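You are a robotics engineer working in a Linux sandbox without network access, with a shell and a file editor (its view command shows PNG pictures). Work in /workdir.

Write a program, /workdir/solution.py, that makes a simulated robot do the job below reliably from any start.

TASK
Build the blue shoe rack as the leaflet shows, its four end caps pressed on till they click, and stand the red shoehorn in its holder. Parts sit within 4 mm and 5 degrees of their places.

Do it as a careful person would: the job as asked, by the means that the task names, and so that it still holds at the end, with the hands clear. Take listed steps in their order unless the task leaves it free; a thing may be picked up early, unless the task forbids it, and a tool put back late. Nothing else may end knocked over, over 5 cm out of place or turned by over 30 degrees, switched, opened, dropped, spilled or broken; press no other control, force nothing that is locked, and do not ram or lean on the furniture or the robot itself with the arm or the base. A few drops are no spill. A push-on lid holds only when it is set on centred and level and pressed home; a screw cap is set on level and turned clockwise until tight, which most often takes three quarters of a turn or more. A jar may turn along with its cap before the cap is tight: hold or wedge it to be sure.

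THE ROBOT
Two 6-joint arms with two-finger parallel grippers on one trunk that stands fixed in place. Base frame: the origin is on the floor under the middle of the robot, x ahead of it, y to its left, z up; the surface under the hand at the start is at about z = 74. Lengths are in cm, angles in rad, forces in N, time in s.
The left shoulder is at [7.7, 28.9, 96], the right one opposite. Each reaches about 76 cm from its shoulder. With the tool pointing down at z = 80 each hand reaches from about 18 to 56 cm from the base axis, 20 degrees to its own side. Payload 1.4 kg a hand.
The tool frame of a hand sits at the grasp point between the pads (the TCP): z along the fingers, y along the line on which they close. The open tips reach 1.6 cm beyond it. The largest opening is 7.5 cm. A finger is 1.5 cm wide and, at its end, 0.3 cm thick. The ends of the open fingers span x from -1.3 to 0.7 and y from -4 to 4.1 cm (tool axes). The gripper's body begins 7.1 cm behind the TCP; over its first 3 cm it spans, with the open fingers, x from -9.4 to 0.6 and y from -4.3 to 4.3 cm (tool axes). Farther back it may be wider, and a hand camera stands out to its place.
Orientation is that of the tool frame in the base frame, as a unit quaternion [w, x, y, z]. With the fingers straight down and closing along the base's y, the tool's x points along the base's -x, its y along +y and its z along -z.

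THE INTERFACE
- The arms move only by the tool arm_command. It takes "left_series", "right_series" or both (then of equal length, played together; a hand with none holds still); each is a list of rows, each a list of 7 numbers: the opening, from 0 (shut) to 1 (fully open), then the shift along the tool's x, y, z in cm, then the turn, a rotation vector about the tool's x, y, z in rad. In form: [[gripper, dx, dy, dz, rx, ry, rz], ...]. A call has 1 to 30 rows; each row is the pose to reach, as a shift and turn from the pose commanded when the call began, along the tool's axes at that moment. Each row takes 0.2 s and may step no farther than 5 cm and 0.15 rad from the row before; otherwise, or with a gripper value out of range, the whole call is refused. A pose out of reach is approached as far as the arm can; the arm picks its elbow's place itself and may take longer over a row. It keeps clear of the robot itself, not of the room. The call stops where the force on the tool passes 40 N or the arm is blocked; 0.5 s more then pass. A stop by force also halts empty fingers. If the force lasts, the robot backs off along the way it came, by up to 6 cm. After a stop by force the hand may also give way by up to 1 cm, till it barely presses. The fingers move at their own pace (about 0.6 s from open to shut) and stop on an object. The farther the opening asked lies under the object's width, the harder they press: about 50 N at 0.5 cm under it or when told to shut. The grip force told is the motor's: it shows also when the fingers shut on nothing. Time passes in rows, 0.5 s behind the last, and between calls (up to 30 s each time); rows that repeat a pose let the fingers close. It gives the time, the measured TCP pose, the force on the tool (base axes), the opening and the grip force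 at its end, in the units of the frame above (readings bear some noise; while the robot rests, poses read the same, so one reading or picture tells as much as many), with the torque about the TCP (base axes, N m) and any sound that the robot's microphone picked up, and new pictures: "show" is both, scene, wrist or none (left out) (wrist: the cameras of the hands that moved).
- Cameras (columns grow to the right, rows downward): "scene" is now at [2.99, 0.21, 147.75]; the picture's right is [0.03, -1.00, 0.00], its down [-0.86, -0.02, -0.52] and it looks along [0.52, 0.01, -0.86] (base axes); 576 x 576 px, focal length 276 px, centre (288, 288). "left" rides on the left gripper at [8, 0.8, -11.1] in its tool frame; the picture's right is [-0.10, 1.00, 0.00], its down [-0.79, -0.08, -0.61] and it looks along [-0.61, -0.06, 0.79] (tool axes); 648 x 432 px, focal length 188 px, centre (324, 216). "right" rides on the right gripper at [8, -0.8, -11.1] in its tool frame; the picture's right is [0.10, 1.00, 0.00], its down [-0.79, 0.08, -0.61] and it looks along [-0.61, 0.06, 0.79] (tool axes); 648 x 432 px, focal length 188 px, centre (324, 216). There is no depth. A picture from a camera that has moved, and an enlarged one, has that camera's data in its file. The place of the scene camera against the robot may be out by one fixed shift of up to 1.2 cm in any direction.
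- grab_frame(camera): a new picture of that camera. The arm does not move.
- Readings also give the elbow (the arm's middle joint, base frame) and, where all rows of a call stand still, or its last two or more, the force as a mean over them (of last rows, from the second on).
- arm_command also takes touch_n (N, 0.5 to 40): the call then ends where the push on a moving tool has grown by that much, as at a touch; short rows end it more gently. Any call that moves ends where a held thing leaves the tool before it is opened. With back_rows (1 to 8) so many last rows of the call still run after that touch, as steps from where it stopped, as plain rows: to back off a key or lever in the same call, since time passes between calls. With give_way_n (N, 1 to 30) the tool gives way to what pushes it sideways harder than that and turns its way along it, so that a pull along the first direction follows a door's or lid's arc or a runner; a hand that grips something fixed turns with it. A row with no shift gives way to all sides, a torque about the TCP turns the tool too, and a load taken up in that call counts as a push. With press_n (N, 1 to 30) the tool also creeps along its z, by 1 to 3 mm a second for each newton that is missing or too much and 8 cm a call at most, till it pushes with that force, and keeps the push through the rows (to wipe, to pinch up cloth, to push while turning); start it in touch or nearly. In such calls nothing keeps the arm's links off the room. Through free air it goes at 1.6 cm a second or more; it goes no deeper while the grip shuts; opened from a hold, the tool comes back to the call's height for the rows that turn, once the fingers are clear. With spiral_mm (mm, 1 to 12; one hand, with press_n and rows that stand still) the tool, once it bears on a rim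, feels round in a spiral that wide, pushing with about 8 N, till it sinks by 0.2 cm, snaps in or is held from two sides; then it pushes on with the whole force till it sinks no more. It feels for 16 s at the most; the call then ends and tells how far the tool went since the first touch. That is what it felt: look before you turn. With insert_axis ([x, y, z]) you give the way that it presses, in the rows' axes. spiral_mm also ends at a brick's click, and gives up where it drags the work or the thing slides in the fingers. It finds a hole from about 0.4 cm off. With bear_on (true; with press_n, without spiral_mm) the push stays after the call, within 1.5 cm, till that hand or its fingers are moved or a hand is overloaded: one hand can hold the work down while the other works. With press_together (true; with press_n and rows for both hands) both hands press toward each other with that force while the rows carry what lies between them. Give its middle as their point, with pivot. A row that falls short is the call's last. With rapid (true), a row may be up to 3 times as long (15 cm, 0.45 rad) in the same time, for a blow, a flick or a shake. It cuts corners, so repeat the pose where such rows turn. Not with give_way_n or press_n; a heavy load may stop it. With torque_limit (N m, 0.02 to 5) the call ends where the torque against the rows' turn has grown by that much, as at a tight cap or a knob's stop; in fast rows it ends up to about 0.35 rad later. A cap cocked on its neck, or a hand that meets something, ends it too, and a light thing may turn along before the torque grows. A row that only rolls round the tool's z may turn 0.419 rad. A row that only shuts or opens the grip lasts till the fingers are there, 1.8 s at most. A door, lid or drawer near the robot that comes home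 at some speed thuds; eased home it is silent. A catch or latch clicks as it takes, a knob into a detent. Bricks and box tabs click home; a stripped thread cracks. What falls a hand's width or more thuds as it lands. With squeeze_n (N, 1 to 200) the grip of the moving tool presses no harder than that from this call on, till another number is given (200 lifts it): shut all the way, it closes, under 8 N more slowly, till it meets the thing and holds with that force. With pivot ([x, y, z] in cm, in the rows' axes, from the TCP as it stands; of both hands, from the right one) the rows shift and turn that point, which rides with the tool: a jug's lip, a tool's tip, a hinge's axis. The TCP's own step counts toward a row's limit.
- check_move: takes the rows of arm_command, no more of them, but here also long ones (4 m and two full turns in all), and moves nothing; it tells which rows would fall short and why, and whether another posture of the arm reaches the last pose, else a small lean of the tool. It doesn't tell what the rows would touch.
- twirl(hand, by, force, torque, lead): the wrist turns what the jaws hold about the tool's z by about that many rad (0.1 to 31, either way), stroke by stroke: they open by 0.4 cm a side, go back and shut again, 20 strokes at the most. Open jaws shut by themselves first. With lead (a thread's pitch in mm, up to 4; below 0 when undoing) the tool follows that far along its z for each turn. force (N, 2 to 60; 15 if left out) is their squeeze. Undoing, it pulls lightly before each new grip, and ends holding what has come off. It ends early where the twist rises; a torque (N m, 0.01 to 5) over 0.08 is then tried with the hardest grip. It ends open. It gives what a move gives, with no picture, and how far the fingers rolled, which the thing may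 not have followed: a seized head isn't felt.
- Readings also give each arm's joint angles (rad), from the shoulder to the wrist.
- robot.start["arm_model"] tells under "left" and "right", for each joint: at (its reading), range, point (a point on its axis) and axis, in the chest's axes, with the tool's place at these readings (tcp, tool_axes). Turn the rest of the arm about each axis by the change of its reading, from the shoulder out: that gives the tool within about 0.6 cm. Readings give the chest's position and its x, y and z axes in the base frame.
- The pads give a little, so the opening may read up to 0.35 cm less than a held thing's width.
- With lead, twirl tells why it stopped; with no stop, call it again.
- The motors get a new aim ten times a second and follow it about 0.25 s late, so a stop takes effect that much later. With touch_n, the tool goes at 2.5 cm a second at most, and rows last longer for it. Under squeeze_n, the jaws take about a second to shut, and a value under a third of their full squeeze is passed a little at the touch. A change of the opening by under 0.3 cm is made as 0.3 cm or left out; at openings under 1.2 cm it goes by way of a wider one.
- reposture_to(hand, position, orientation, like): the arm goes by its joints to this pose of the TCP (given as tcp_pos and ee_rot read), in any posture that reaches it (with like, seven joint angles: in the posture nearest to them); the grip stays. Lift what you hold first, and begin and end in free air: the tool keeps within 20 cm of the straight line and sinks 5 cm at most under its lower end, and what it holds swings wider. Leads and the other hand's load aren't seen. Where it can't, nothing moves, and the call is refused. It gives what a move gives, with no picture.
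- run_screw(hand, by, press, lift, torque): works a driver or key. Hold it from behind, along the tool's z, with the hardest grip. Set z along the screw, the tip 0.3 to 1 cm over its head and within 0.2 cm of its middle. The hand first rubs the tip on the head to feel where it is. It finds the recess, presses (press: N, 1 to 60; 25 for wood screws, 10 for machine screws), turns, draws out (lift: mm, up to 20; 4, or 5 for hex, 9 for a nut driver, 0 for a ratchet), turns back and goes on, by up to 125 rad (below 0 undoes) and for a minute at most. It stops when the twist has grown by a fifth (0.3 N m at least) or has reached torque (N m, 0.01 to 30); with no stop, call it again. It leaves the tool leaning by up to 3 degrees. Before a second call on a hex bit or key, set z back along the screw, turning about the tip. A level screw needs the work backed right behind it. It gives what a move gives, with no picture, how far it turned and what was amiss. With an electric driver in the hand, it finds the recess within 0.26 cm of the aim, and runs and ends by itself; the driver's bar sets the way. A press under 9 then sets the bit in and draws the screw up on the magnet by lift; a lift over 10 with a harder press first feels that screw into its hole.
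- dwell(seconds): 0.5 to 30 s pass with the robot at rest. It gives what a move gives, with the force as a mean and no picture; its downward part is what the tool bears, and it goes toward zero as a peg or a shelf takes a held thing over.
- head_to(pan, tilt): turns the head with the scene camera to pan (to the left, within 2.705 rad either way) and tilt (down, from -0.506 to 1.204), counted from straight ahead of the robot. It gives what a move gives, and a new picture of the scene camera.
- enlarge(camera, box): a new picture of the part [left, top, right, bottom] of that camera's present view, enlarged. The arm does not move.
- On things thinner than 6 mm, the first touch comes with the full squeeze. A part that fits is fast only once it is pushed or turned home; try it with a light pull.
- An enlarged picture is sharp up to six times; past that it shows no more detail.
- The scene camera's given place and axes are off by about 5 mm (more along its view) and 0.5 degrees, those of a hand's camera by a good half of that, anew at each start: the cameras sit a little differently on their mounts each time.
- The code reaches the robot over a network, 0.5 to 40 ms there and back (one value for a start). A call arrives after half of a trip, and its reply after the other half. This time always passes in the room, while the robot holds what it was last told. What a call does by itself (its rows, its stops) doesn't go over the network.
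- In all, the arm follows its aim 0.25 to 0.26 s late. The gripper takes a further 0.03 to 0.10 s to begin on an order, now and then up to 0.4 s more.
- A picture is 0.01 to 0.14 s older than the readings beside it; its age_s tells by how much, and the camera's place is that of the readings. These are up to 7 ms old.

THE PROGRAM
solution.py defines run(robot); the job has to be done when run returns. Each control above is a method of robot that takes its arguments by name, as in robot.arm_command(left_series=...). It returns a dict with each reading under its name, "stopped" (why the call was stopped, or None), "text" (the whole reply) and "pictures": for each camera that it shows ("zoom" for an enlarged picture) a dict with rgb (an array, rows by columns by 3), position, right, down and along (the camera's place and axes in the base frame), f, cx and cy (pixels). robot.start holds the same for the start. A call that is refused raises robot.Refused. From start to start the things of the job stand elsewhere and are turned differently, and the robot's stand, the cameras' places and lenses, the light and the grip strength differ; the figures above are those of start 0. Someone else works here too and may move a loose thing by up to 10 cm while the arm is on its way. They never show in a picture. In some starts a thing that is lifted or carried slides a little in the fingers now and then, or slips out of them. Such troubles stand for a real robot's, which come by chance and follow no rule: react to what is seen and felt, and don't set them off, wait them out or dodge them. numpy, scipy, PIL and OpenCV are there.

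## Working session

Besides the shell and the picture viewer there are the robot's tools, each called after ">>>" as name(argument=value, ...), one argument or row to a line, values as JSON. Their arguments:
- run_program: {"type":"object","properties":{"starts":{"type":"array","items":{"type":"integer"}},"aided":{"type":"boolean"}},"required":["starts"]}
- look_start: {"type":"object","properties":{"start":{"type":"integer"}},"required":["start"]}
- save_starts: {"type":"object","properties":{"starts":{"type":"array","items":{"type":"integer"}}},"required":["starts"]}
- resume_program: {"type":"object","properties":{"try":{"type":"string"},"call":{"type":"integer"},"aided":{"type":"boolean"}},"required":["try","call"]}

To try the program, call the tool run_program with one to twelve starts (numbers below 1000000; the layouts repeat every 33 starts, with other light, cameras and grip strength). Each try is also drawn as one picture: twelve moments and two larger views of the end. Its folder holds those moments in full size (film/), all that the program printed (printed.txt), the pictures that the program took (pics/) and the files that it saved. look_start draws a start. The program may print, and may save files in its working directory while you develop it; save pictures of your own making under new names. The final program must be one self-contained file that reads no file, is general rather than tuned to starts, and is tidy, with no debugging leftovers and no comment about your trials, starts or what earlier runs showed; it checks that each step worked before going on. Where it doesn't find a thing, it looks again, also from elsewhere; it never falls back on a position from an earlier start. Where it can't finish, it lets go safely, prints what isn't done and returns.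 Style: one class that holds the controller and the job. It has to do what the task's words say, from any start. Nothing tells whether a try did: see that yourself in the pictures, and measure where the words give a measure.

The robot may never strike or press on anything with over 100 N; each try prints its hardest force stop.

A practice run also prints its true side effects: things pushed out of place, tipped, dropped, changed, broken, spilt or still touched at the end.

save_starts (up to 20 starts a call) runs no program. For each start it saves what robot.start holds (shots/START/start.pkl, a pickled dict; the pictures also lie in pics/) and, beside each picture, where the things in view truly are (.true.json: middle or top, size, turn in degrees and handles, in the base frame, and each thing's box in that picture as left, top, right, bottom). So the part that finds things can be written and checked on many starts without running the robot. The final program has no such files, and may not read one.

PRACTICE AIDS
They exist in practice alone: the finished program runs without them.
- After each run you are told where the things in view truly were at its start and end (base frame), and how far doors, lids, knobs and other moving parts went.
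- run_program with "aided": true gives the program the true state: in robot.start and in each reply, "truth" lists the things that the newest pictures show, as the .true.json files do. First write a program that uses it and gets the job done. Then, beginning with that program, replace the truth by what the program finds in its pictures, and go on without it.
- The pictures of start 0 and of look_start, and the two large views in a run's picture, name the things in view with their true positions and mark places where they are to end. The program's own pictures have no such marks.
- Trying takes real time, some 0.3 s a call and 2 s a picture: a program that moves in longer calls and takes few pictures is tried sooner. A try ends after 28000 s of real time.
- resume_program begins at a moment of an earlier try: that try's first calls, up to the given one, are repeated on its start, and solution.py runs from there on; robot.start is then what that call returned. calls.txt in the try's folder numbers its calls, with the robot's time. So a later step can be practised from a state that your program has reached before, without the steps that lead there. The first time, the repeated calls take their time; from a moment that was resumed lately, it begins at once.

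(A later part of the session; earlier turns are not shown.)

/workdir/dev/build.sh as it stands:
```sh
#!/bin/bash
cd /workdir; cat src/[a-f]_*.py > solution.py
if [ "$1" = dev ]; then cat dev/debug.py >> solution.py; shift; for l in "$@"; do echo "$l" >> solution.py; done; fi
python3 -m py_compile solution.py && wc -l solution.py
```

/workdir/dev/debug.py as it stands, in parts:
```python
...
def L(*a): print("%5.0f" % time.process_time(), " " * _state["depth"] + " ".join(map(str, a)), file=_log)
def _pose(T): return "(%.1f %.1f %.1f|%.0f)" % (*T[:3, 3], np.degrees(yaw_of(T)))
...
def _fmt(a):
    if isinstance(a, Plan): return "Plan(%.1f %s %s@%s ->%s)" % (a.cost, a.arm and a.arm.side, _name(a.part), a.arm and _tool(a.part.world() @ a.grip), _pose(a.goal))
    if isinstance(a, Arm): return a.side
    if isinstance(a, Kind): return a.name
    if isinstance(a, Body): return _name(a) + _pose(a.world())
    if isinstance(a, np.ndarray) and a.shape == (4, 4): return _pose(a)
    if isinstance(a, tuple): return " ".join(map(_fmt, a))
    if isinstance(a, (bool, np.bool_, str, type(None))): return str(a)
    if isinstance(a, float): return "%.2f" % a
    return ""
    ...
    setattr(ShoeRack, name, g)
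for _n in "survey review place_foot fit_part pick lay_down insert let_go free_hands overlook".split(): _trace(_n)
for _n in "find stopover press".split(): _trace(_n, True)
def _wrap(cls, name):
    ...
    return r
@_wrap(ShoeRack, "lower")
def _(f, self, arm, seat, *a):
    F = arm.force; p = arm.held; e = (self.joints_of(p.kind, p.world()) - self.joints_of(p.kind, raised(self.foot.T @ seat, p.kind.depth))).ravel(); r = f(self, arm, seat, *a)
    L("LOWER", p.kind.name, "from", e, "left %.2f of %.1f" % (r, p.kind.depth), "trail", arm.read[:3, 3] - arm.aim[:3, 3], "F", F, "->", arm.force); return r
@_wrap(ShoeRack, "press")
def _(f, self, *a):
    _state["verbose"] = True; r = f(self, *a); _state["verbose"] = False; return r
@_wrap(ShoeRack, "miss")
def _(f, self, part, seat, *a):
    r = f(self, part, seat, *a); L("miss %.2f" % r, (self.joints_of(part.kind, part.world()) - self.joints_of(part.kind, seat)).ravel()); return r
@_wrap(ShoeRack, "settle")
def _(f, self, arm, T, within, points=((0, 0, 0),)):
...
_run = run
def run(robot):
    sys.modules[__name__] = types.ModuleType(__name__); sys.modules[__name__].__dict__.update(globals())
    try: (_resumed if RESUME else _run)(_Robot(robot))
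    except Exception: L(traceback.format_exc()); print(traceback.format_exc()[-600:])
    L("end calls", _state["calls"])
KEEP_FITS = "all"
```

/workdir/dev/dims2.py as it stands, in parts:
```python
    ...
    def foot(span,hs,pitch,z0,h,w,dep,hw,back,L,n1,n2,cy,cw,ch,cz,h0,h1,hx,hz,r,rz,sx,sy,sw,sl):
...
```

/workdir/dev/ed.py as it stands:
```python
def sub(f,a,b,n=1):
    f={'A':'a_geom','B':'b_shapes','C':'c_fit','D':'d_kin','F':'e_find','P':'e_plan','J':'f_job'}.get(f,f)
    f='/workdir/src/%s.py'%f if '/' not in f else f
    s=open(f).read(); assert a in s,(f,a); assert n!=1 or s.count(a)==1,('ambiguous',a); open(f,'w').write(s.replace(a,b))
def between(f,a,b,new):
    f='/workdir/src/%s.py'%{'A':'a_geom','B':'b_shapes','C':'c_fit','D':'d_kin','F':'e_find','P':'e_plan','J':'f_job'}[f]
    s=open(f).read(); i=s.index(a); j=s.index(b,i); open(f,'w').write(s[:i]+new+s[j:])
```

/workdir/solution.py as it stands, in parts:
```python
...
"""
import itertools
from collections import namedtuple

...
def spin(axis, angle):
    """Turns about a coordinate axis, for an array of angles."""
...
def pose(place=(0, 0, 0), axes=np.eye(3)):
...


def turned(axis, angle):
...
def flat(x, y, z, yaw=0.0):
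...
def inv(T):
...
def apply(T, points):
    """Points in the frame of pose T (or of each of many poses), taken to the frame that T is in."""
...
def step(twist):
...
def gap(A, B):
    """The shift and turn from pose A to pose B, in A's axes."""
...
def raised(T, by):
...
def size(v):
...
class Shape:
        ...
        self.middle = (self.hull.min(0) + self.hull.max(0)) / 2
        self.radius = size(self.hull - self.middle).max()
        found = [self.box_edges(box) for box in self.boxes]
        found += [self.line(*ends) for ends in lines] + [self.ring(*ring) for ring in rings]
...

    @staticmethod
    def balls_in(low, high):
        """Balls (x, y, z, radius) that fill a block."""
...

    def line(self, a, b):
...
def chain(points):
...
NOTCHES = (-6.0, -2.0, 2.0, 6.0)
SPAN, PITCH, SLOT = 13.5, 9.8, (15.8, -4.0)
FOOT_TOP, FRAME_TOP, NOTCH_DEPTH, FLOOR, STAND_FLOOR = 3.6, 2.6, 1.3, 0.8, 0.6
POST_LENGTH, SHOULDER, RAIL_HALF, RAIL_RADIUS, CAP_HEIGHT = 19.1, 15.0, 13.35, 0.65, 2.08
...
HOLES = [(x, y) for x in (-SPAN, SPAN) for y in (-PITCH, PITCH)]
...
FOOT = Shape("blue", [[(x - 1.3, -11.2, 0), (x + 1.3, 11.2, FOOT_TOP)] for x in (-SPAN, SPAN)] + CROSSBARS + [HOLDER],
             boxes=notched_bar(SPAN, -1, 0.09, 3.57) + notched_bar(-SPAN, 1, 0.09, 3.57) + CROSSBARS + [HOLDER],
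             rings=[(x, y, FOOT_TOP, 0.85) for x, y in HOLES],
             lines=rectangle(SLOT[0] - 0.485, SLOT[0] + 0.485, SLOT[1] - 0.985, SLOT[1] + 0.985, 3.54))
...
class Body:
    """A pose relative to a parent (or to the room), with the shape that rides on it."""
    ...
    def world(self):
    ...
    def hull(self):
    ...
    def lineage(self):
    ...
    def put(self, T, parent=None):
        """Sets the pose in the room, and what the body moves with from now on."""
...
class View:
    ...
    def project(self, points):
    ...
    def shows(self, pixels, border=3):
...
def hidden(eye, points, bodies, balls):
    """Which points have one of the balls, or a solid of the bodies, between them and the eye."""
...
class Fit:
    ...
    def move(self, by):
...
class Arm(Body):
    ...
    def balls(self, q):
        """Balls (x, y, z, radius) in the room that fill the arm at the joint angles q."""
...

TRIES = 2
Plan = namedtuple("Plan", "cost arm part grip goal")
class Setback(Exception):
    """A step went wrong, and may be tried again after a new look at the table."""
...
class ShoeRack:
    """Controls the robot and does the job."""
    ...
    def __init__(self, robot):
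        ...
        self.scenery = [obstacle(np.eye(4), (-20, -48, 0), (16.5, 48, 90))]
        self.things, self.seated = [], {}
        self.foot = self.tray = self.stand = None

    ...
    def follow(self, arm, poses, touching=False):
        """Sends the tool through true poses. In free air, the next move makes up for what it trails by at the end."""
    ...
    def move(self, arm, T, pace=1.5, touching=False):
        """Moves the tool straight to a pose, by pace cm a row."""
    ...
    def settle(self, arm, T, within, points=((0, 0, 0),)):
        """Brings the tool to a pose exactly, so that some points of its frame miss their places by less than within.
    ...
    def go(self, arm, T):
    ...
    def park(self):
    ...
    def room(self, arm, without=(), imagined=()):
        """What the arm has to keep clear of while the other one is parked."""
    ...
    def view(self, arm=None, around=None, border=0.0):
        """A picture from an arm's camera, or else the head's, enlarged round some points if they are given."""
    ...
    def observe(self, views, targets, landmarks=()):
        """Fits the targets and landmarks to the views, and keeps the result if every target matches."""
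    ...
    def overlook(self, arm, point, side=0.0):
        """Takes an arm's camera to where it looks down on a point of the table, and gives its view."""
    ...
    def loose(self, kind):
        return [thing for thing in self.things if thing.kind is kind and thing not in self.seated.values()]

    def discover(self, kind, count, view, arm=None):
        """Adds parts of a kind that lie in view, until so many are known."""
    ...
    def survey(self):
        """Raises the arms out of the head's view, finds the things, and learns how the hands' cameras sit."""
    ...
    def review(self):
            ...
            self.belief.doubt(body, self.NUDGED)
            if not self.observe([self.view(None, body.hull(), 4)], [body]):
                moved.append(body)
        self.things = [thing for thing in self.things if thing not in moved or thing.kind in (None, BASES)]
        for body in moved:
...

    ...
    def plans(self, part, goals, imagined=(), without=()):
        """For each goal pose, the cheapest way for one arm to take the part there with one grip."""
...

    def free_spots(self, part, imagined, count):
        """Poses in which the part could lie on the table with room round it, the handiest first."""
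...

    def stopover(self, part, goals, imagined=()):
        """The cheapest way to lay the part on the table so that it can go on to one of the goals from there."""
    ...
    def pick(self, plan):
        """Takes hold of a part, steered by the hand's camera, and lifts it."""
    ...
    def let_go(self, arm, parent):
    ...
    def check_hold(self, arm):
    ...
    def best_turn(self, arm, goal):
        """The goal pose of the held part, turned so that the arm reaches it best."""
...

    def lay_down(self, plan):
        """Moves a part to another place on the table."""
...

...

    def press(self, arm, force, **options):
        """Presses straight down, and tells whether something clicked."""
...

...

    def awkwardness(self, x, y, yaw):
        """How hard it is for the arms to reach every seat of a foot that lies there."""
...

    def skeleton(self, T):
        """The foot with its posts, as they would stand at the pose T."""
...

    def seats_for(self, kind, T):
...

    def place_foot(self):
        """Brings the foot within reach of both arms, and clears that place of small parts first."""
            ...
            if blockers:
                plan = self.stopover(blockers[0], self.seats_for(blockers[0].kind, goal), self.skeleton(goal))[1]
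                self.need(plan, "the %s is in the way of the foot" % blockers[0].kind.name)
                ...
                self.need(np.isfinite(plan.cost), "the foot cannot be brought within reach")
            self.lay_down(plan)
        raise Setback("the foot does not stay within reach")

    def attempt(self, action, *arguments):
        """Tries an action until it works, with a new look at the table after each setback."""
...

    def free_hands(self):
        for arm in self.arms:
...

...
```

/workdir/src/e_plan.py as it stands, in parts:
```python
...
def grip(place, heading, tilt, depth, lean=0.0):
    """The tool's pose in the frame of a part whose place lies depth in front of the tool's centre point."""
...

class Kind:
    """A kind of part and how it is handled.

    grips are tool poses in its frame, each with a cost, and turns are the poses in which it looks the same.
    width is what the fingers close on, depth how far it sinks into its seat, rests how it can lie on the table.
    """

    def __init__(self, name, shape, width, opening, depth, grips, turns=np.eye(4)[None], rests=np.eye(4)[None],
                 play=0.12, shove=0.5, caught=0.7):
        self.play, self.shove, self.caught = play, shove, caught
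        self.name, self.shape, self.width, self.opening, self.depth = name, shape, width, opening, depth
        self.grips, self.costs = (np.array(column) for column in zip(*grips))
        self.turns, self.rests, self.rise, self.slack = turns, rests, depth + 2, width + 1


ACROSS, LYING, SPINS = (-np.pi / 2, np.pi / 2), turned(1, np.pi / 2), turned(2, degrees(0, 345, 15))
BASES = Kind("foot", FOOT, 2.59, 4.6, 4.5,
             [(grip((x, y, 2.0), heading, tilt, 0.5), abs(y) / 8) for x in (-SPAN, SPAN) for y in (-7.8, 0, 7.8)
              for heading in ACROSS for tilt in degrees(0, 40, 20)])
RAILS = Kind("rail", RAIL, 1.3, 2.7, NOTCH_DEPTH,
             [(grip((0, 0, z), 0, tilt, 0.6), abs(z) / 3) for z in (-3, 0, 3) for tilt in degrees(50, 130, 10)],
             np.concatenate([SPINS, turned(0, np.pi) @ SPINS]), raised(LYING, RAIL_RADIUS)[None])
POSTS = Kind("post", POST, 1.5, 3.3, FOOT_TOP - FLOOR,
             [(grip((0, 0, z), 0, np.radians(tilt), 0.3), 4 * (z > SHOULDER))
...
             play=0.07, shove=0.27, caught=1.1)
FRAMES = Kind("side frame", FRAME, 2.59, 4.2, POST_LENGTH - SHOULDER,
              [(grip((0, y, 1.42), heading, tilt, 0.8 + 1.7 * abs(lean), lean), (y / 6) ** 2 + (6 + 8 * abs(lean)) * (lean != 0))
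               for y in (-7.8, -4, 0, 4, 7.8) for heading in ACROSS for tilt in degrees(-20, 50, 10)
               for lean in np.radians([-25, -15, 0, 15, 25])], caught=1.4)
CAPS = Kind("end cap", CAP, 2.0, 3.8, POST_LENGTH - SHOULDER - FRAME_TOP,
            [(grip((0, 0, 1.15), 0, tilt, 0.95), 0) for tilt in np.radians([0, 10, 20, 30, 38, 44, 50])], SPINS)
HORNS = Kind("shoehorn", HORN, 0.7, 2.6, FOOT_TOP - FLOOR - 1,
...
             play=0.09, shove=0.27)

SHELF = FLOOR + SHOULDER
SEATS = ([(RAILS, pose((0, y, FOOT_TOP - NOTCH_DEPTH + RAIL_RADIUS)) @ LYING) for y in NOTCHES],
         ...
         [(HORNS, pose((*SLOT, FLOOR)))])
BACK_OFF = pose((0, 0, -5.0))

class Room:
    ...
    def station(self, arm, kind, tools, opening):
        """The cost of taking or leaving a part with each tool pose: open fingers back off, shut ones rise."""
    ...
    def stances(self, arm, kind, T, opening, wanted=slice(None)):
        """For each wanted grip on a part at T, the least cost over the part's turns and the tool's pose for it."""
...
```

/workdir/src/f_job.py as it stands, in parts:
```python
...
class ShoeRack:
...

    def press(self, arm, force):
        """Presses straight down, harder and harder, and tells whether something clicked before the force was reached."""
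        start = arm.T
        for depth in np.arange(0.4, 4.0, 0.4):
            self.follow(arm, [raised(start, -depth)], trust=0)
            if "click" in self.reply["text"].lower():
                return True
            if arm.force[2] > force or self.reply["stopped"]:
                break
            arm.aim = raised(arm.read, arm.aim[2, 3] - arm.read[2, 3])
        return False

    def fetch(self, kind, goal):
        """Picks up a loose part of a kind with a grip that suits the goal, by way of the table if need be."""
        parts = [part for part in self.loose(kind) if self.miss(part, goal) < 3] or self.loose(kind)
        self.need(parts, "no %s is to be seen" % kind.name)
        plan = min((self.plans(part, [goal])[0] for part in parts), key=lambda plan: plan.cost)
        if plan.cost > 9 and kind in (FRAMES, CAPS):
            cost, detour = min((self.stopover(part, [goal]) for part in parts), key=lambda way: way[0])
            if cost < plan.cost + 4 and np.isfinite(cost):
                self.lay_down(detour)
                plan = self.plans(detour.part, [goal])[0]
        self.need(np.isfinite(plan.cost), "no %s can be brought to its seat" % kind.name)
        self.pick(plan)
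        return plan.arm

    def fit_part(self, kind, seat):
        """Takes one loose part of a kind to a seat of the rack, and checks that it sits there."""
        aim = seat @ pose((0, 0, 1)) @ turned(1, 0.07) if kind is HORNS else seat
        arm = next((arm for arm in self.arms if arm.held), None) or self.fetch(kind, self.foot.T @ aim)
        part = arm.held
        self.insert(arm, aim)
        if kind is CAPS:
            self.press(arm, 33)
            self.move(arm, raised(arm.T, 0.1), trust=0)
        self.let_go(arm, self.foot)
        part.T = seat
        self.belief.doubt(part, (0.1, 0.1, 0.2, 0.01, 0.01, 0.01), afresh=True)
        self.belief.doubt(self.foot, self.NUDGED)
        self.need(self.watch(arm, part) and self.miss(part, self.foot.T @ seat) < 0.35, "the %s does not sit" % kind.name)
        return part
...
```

```bash
cd /workdir/dev; python3 - <<'E'
from ed import *
between('P','SHELF = FLOOR','BACK_OFF =','''

class Seat:
    """The place T, in the foot's frame, of a part of a kind. It rests on parts of the kind bearer, or on the foot."""

    def __init__(self, kind, T, bearer=None):
        self.kind, self.T, self.bearer, self.part = kind, T, bearer, None


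def leaflet_steps():
    shelf = FLOOR + SHOULDER
    lower, upper = (top - NOTCH_DEPTH + RAIL_RADIUS for top in (FOOT_TOP, shelf + FRAME_TOP))
    return {"lower rails": [Seat(RAILS, pose((0, y, lower)) @ LYING) for y in NOTCHES],
            "posts": [Seat(POSTS, pose((x, y, FLOOR))) for x, y in HOLES],
            "side frames": [Seat(FRAMES, flat(x, 0, shelf, np.pi * (x < 0)), POSTS) for x in (-SPAN, SPAN)],
            "end caps": [Seat(CAPS, pose((x, y, shelf + FRAME_TOP)), POSTS) for x, y in HOLES],
            "upper rails": [Seat(RAILS, pose((0, y, upper)) @ LYING, FRAMES) for y in NOTCHES],
            "shoehorn": [Seat(HORNS, pose((*SLOT, FLOOR)))]}


''')
between('P','class Kind:','ACROSS, LYING','''class Kind:
    """A kind of part and how it is handled.

    width    what the fingers close on; they come with the given opening
    depth    how far it is lowered from the mouth of its seat
    grips    tool poses in its frame, each with a cost
    turns    the poses in which it looks the same
    rests    how it can lie on the table
    joints   the points at which it meets the rack
    play     how exactly it has to be lined up
    shove    how far the arm may push on against it at the mouth
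    caught   how deep it has to be in to be let go
    release  its pose, from its seat, when the fingers open
    """

    def __init__(self, name, shape, width, opening, depth, grips, turns=np.eye(4)[None], rests=np.eye(4)[None],
                 joints=((0, 0, 0),), play=0.12, shove=0.5, caught=0.7, release=np.eye(4)):
        self.name, self.shape, self.width, self.opening, self.depth = name, shape, width, opening, depth
        self.grips, self.costs = (np.array(column) for column in zip(*grips))
        self.turns, self.rests, self.joints, self.rise, self.slack = turns, rests, joints, depth + 2, width + 1
        self.play, self.shove, self.caught, self.release = play, shove, caught, release


''')
sub('P','''raised(LYING, RAIL_RADIUS)[None])''','''raised(LYING, RAIL_RADIUS)[None],
             joints=[(0, 0, -RAIL_HALF), (0, 0, RAIL_HALF)])''')
sub('P','''25])], caught=1.4)''','''25])], joints=[(0, -PITCH, 0), (0, PITCH, 0)], caught=1.4)''')
sub('P','''             play=0.09, shove=0.27)''','''             play=0.09, shove=0.27, release=pose((0, 0, 1)) @ turned(1, 0.07))''')
sub('P','''(11, 58))], SPINS,
''','''(11, 58))], SPINS,
             raised(LYING, 0.78)[None], ''')
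s=open('/workdir/src/e_plan.py').read().replace('''raised(LYING, 0.78)[None],              play''','''raised(LYING, 0.78)[None], play'''); open('/workdir/src/e_plan.py','w').write(s)
sub('J','''        self.things, self.seated = [], {}
''','''        self.things, self.steps = [], leaflet_steps()
        self.seats = list(itertools.chain(*self.steps.values()))
''')
sub('J','''thing not in self.seated.values()]''','''thing not in self.seated(kind)]

    def seated(self, *kinds):
        return [seat.part for seat in self.seats if seat.part and seat.kind in kinds]''')
sub('J','''            if not self.observe([self.view(None, body.hull(), 4)], [body]):
                moved.append(body)
''','''            if view.in_sight(body) and not self.observe([self.view(None, body.hull(), 4)], [body]):
                moved.append(body)
''')
sub('C','''    @staticmethod
    def sample(image''','''    def in_sight(self, body):
        """Whether most of a body is in the picture, with no other thing in front of it."""
        points = apply(body.world(), body.shape.balls[:, :3])
        others = [other for other in self.solids if other.lineage()[-1] is not body.lineage()[-1]]
        covered = hidden(self.camera.world()[:3, 3], points, others, self.balls)
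        return (self.shows(self.project(points)[0]) & ~covered).mean() > 0.6

    @staticmethod
    def sample(image''')
sub('J','''    @staticmethod
    def need(''','''    def look_for(self, kind):
        """Searches for a missing frame or cap with the hands' cameras, from one side after another."""
        count = len(self.seated(kind)) + 1
        for point in ((55, -28), (58, -5), (50, 15), (35, -35), (32, 20), (68, -35), (68, 5)):
            if not self.loose(kind):
                arm = self.arms[point[1] < 0]
                self.discover(kind, count, self.overlook(arm, np.array(point, float)), arm)

    @staticmethod
    def need(''')
between('J','    def lay_down(self','    def press(self','''    def set_down(self, arm, goal):
        """Lays the held part on the table at a pose."""
        part, goal = arm.held, self.best_turn(arm, goal)
        self.go(arm, raised(goal, part.kind.rise) @ inv(part.T))
        self.check_hold(arm)
        self.belief.doubt(part, self.SLID, arm.T)
        self.observe([self.view(arm)], [part])
        self.move(arm, raised(goal, 1.2) @ inv(part.T))
        self.move(arm, raised(goal, 0.05) @ inv(part.T), 0.5, trust=0)
        self.let_go(arm, None)
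        part.put(goal)
        self.belief.doubt(part, (0.5, 0.5, 0, 0, 0, 0.03), afresh=True)
        self.need(self.observe([self.view(arm)], [part]), "the %s did not come to lie as meant" % part.kind.name)

    def shift(self, plan):
        """Moves a part to another place on the table."""
        self.pick(plan)
        self.belief.doubt(plan.part, (0.1, 0.1, 0.1, 0.05, 0.03, 0.02), plan.arm.T)
        self.observe([self.view(plan.arm)], [plan.part])
        self.set_down(plan.arm, plan.goal)

    def put_away(self, arm):
        """Lays the held part on any free spot that the arm reaches with its present grip."""
        part = arm.held
        spots = np.array(self.free_spots(part, (), 200))[:, None] @ part.kind.turns[None, ::3]
        costs = self.room(arm, [part]).station(arm, part.kind, spots @ inv(part.T), part.kind.slack)
        self.need(np.isfinite(costs).any(), "there is no room to lay the %s down" % part.kind.name)
        self.set_down(arm, spots.reshape(-1, 4, 4)[costs.argmin()])

    # ------------------------------------------------------------ fitting parts to the rack

    def place_of(self, seat):
        """The pose of a seat in the room, moved along with the parts that bear it."""
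        T = self.foot.T @ seat.T
        bearers = [each for each in self.seats if each.kind is seat.bearer and each.part]
        if not bearers:
            return T
        meant, actual = apply(raised(T, seat.kind.depth), seat.kind.joints), []
        for point in meant:
            bearer = min(bearers, key=lambda each: size((self.foot.T @ each.T)[:2, 3] - point[:2]))
            actual.append(apply(bearer.part.world() @ inv(self.foot.T @ bearer.T), point))
        (ax, ay, _), (bx, by, _) = meant[-1] - meant[0], actual[-1] - actual[0]
        yaw = np.arctan2(ax * by - ay * bx, ax * bx + ay * by)
        return pose(T[:3, 3] + np.mean(actual - meant, 0), spin(2, yaw) @ T[:3, :3])

    def watch(self, arm, part):
        """Fits a part at its seat, and the rack, to pictures from both hands and the head."""
        joints = apply(part.world(), part.kind.joints)
        views = [self.view(arm), self.view(self.arms[arm is self.left], joints, 12)]
        views += [self.view(None, joint, 6) for joint in joints]
        if part.kind is not RAILS:
            views += [self.view(arm, joint, 3.5) for joint in joints]
        return self.observe(views, [self.foot, part], self.seated(POSTS, FRAMES))

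    def jolt(self, share):
        """Allows for the rack having been pushed or shaken."""
        self.belief.doubt(self.foot, share * np.array(self.NUDGED))
        for post in self.seated(POSTS):
            self.belief.doubt(post, share * np.array([0.01, 0.01, 0, 0.008, 0.008, 0]), post.world())
        for frame in self.seated(FRAMES):
            self.belief.doubt(frame, share * np.array([0.12, 0.12, 0, 0, 0, 0.008]))

    @staticmethod
    def miss(part, T, upward=1.0):
        """How far the points at which a part meets the rack are from where the pose T has them, at the most."""
        here, there = apply(part.world(), part.kind.joints), apply(T, part.kind.joints)
        return min(size((here - ends) * [1, 1, upward]).max() for ends in (there, there[::-1]))

    def line_up(self, arm, over):
        """Brings the held part, by sight, to hover exactly at the mouth of its seat. over gives its pose at a height."""
        part, kind = arm.held, arm.held.kind
        self.check_hold(arm)
        for _ in range(5):
            self.belief.doubt(part, 0.1 * self.SLID, arm.T)
            if not self.watch(arm, part):
                self.belief.doubt(part, 4 * self.SLID, arm.T)
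                self.jolt(4)
                self.need(self.watch(arm, part), "the %s and its seat are not to be seen" % kind.name)
            hover = over(kind.depth + 0.35)
            miss = self.miss(part, hover, 0.3)
            if miss > kind.play:
                self.settle(arm, hover @ inv(part.T), kind.play, apply(part.T, kind.joints))
            if miss < 0.25:
                break

    def lower(self, arm, over):
        """Lowers the held part toward its seat until it meets something, and tells how deep it got."""
        part, kind = arm.held, arm.held.kind
        for depth in np.minimum((0.15 + kind.shove, 0.7 + kind.shove, 2.2, 3.2, np.inf), kind.depth):
            self.move(arm, over(kind.depth - depth) @ inv(part.T), 0.25, trust=0)
            reached = over(kind.depth)[2, 3] - part.world()[2, 3]
            if depth == kind.depth or depth - reached > kind.shove * (1 + 0.3 * depth):
                return reached

    def insert(self, arm, seat):
        """Sets the held part lightly on its seat, again and again until it sinks in."""
        part, kind = arm.held, arm.held.kind
        upright = self.place_of(seat)
        offset = inv(upright) @ self.best_turn(arm, upright @ kind.release)

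        def over(height):
            return raised(self.place_of(seat) @ offset, height)

        self.go(arm, over(kind.rise) @ inv(part.T))
        for doubt in [1] + [0.5] * 19:
            self.jolt(doubt)
            self.belief.doubt(part, doubt * self.SLID, arm.T)
            self.line_up(arm, over)
            if self.lower(arm, over) > kind.caught:
                return
            self.move(arm, over(kind.depth + 1.2) @ inv(part.T), 0.8, trust=0)
            self.settle(arm, over(kind.depth + 0.5) @ inv(part.T), 0.3)
        raise Setback("the %s would not go into its seat" % kind.name)

''')
between('J','    def press(self','    def awkwardness','''    def press(self, arm, force):
        """Presses straight down, harder and harder, and tells whether something clicked before the force was reached.

        The arm bends aside under the load, so each push is aimed against what it has strayed so far.
        """
        start, against = arm.T, np.zeros(6)
        for depth in np.arange(0.4, 4.5, 0.4):
            self.follow(arm, [raised(start @ step(against), -depth)], trust=0)
            clicked, level = "click" in self.reply["text"].lower(), raised(start, arm.T[2, 3] - start[2, 3])
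            if clicked or arm.force[2] > force or self.reply["stopped"]:
                break
            against = (against - 0.7 * gap(level, arm.T)) * (depth + 0.8) / (depth + 0.4)
        self.follow(arm, between(raised(start @ step(against), -depth), raised(level, 0.2), 0.6, 0.06), trust=0)
        return clicked

    def fetch(self, kind, goal):
        """Picks up a loose part of a kind with a grip that suits the goal, by way of the table if need be."""
        if kind in (FRAMES, CAPS):
            self.look_for(kind)
        parts = [part for part in self.loose(kind) if self.miss(part, goal) < 3] or self.loose(kind)
        self.need(parts, "no %s is to be seen" % kind.name)
        plan = min((self.plans(part, [goal])[0] for part in parts), key=lambda plan: plan.cost)
        if plan.cost > 9 and kind in (FRAMES, CAPS):
            cost, detour = min((self.stopover(part, [goal]) for part in parts), key=lambda way: way[0])
            if cost < plan.cost + 4 and np.isfinite(cost):
                self.shift(detour)
                plan = self.plans(detour.part, [goal])[0]
        self.need(np.isfinite(plan.cost), "no %s can be brought to its seat" % kind.name)
        self.pick(plan)
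        return plan.arm

    def fit_part(self, seat):
        """Takes a loose part to a seat of the rack, and checks that it sits there."""
        kind = seat.kind
        arm = next((arm for arm in self.arms if arm.held), None) or self.fetch(kind, self.place_of(seat) @ kind.release)
        part = arm.held
        self.insert(arm, seat)
        if kind is CAPS:
            self.press(arm, 33)
        self.let_go(arm, self.foot)
        part.put(self.place_of(seat), self.foot)
        self.belief.doubt(part, (0.1, 0.1, 0.2, 0.01, 0.01, 0.01), afresh=True)
        self.jolt(1)
        self.need(self.watch(arm, part) and self.miss(part, self.place_of(seat)) < 0.35, "the %s does not sit" % kind.name)
        seat.part = part

    # ------------------------------------------------------------ the steps

''')
between('J','    def skeleton(self','    def place_foot','''    def skeleton(self, T, *kinds):
        """The foot with its parts of some kinds, as they would stand if it lay at the pose T."""
        return [Body(T, FOOT)] + [Body(place, kind.shape) for kind in kinds for place in self.places_for(kind, T)]

    def places_for(self, kind, T):
        return [T @ seat.T for seat in self.seats if seat.kind is kind]

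''')
sub('J','''self.seats_for(blockers[0].kind, goal), self.skeleton(goal))[1]''','''self.places_for(blockers[0].kind, goal), self.skeleton(goal, POSTS))[1]''')
sub('J','''            self.lay_down(plan)
        raise''','''            self.shift(plan)
        raise''')
between('J','    def free_hands(self','def run(robot','''    def make_way(self):
        """Moves frames and caps that the growing rack would put out of reach."""
        for part in self.loose(FRAMES) + self.loose(CAPS):
            rack = self.skeleton(self.foot.T, POSTS, *[FRAMES] * (part.kind is CAPS))
            if self.handiness(part, rack, self.loose(POSTS)) > max(self.handiness(part) + 2, 6):
                plan = self.stopover(part, self.places_for(part.kind, self.foot.T), rack)[1]
                if plan:
                    self.shift(plan)

    def build(self):
        if not self.foot:
            self.survey()
        if not self.seated(RAILS):
            self.attempt(self.place_foot)
        for seats in self.steps.values():
            kind, untouched = seats[0].kind, not any(seat.part for seat in seats)
            if kind is POSTS and untouched:
                self.attempt(self.make_way)
            if kind in (FRAMES, CAPS) and untouched:
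                self.attempt(self.review)
            base = self.arms[kind is not RAILS].base
            for seat in sorted(seats, key=lambda seat: -size(self.place_of(seat)[:3, 3] - base)):
                if not seat.part:
                    self.attempt(self.fit_part, seat)
        self.park()

    def give_up(self, reason):
        """Lets go safely, takes the hands clear, and tells what is not done."""
        missing = [name for name, seats in self.steps.items() if not all(seat.part for seat in seats)]
        print("Not finished: %s. Not done: %s." % (reason, ", ".join(missing)))
        for arm in self.arms:
            with contextlib.suppress(Setback, self.robot.Refused):
                if arm.held:
                    self.put_away(arm)
        with contextlib.suppress(Setback, self.robot.Refused):
            self.park()

    def work(self):
        try:
            self.build()
        except (Setback, self.robot.Refused) as trouble:
            self.give_up(trouble)


''')
sub('J','''    def free_spots(self''','''    def handiness(self, part, imagined=(), without=()):
        """The least cost at which an arm could take hold of the part."""
        kind, rooms = part.kind, {arm: self.room(arm, [part, *without], imagined) for arm in self.arms}
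        return min((room.stances(arm, kind, part.world(), kind.opening)[0] + kind.costs).min() for arm, room in rooms.items())

    def free_spots(self''')
sub('A','import itertools\n','import contextlib\nimport itertools\n')
sub('J','TRIES = 2','TRIES = 3')
D='/workdir/dev/debug.py'
sub(D,'''"survey review place_foot fit_part pick lay_down insert let_go free_hands overlook"''','''"survey review place_foot fit_part pick shift set_down put_away insert let_go overlook make_way give_up"''')
sub(D,'''"find stopover press"''','''"find stopover press handiness"''')
sub(D,'''    if isinstance(a, Kind): return a.name
''','''    if isinstance(a, Kind): return a.name
    if isinstance(a, Seat): return a.kind.name + _pose(a.T)
''')
s=open(D).read()
i=s.index('@_wrap(ShoeRack, "lower")'); j=s.index('@_wrap(ShoeRack, "press")')
s=s[:i]+'''@_wrap(ShoeRack, "lower")
def _(f, self, arm, over, *a):
    F = arm.force; p = arm.held; e = (apply(p.world(), p.kind.joints) - apply(over(p.kind.depth), p.kind.joints)).ravel(); r = f(self, arm, over, *a)
    L("LOWER", p.kind.name, "from", e, "got %.2f of %.1f" % (r, p.kind.depth), "trail", arm.read[:3, 3] - arm.aim[:3, 3], "F", F, "->", arm.force); return r
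'''+s[j:]
i=s.index('@_wrap(ShoeRack, "miss")'); j=s.index('@_wrap(ShoeRack, "settle")')
s=s[:i]+'''_miss = ShoeRack.miss
def _logged_miss(part, T, *a):
    r = _miss(part, T, *a)
    if r < 5: L("miss %.2f" % r, (apply(part.world(), part.kind.joints) - apply(T, part.kind.joints)).ravel())
    return r
ShoeRack.miss = staticmethod(_logged_miss)
'''+s[j:]
s=s.replace('''KEEP_FITS = "all"''','''KEEP_FITS = "all"
''')
open(D,'w').write(s)
E
cd ..; dev/build.sh dev; python3 -m pyflakes solution.py 2>/dev/null | head; grep -n "SEATS\|joints_of\|lay_down\|seated\.\|SHELF" src/*.py dev/debug.py; sed -n '/^ACROSS/,/^class Seat/p' src/e_plan.py
```

```text
1782 solution.py
ACROSS, LYING, SPINS = (-np.pi / 2, np.pi / 2), turned(1, np.pi / 2), turned(2, degrees(0, 345, 15))
BASES = Kind("foot", FOOT, 2.59, 4.6, 4.5,
             [(grip((x, y, 2.0), heading, tilt, 0.5), abs(y) / 8) for x in (-SPAN, SPAN) for y in (-7.8, 0, 7.8)
              for heading in ACROSS for tilt in degrees(0, 40, 20)])
RAILS = Kind("rail", RAIL, 1.3, 2.7, NOTCH_DEPTH,
             [(grip((0, 0, z), 0, tilt, 0.6), abs(z) / 3) for z in (-3, 0, 3) for tilt in degrees(50, 130, 10)],
             np.concatenate([SPINS, turned(0, np.pi) @ SPINS]), raised(LYING, RAIL_RADIUS)[None],
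             joints=[(0, 0, -RAIL_HALF), (0, 0, RAIL_HALF)])
POSTS = Kind("post", POST, 1.5, 3.3, FOOT_TOP - FLOOR,
             [(grip((0, 0, z), 0, np.radians(tilt), 0.3), 4 * (z > SHOULDER))
              for z, tilt in ((17.1, 15), (17.1, 30), (13.6, 28), (13.2, 36), (12.4, 44), (11.5, 51), (11, 58))], SPINS,
             raised(LYING, 0.78)[None], play=0.07, shove=0.27, caught=1.1)
FRAMES = Kind("side frame", FRAME, 2.59, 4.2, POST_LENGTH - SHOULDER,
              [(grip((0, y, 1.42), heading, tilt, 0.8 + 1.7 * abs(lean), lean), (y / 6) ** 2 + (6 + 8 * abs(lean)) * (lean != 0))
               for y in (-7.8, -4, 0, 4, 7.8) for heading in ACROSS for tilt in degrees(-20, 50, 10)
               for lean in np.radians([-25, -15, 0, 15, 25])], joints=[(0, -PITCH, 0), (0, PITCH, 0)], caught=1.4)
CAPS = Kind("end cap", CAP, 2.0, 3.8, POST_LENGTH - SHOULDER - FRAME_TOP,
            [(grip((0, 0, 1.15), 0, tilt, 0.95), 0) for tilt in np.radians([0, 10, 20, 30, 38, 44, 50])], SPINS)
HORNS = Kind("shoehorn", HORN, 0.7, 2.6, FOOT_TOP - FLOOR - 1,
             [(grip((0.1, 0, 13.9), heading, tilt, 0.9), 0) for heading in ACROSS for tilt in degrees(-30, 40, 10)],
             play=0.09, shove=0.27, release=pose((0, 0, 1)) @ turned(1, 0.07))



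class Seat:
```

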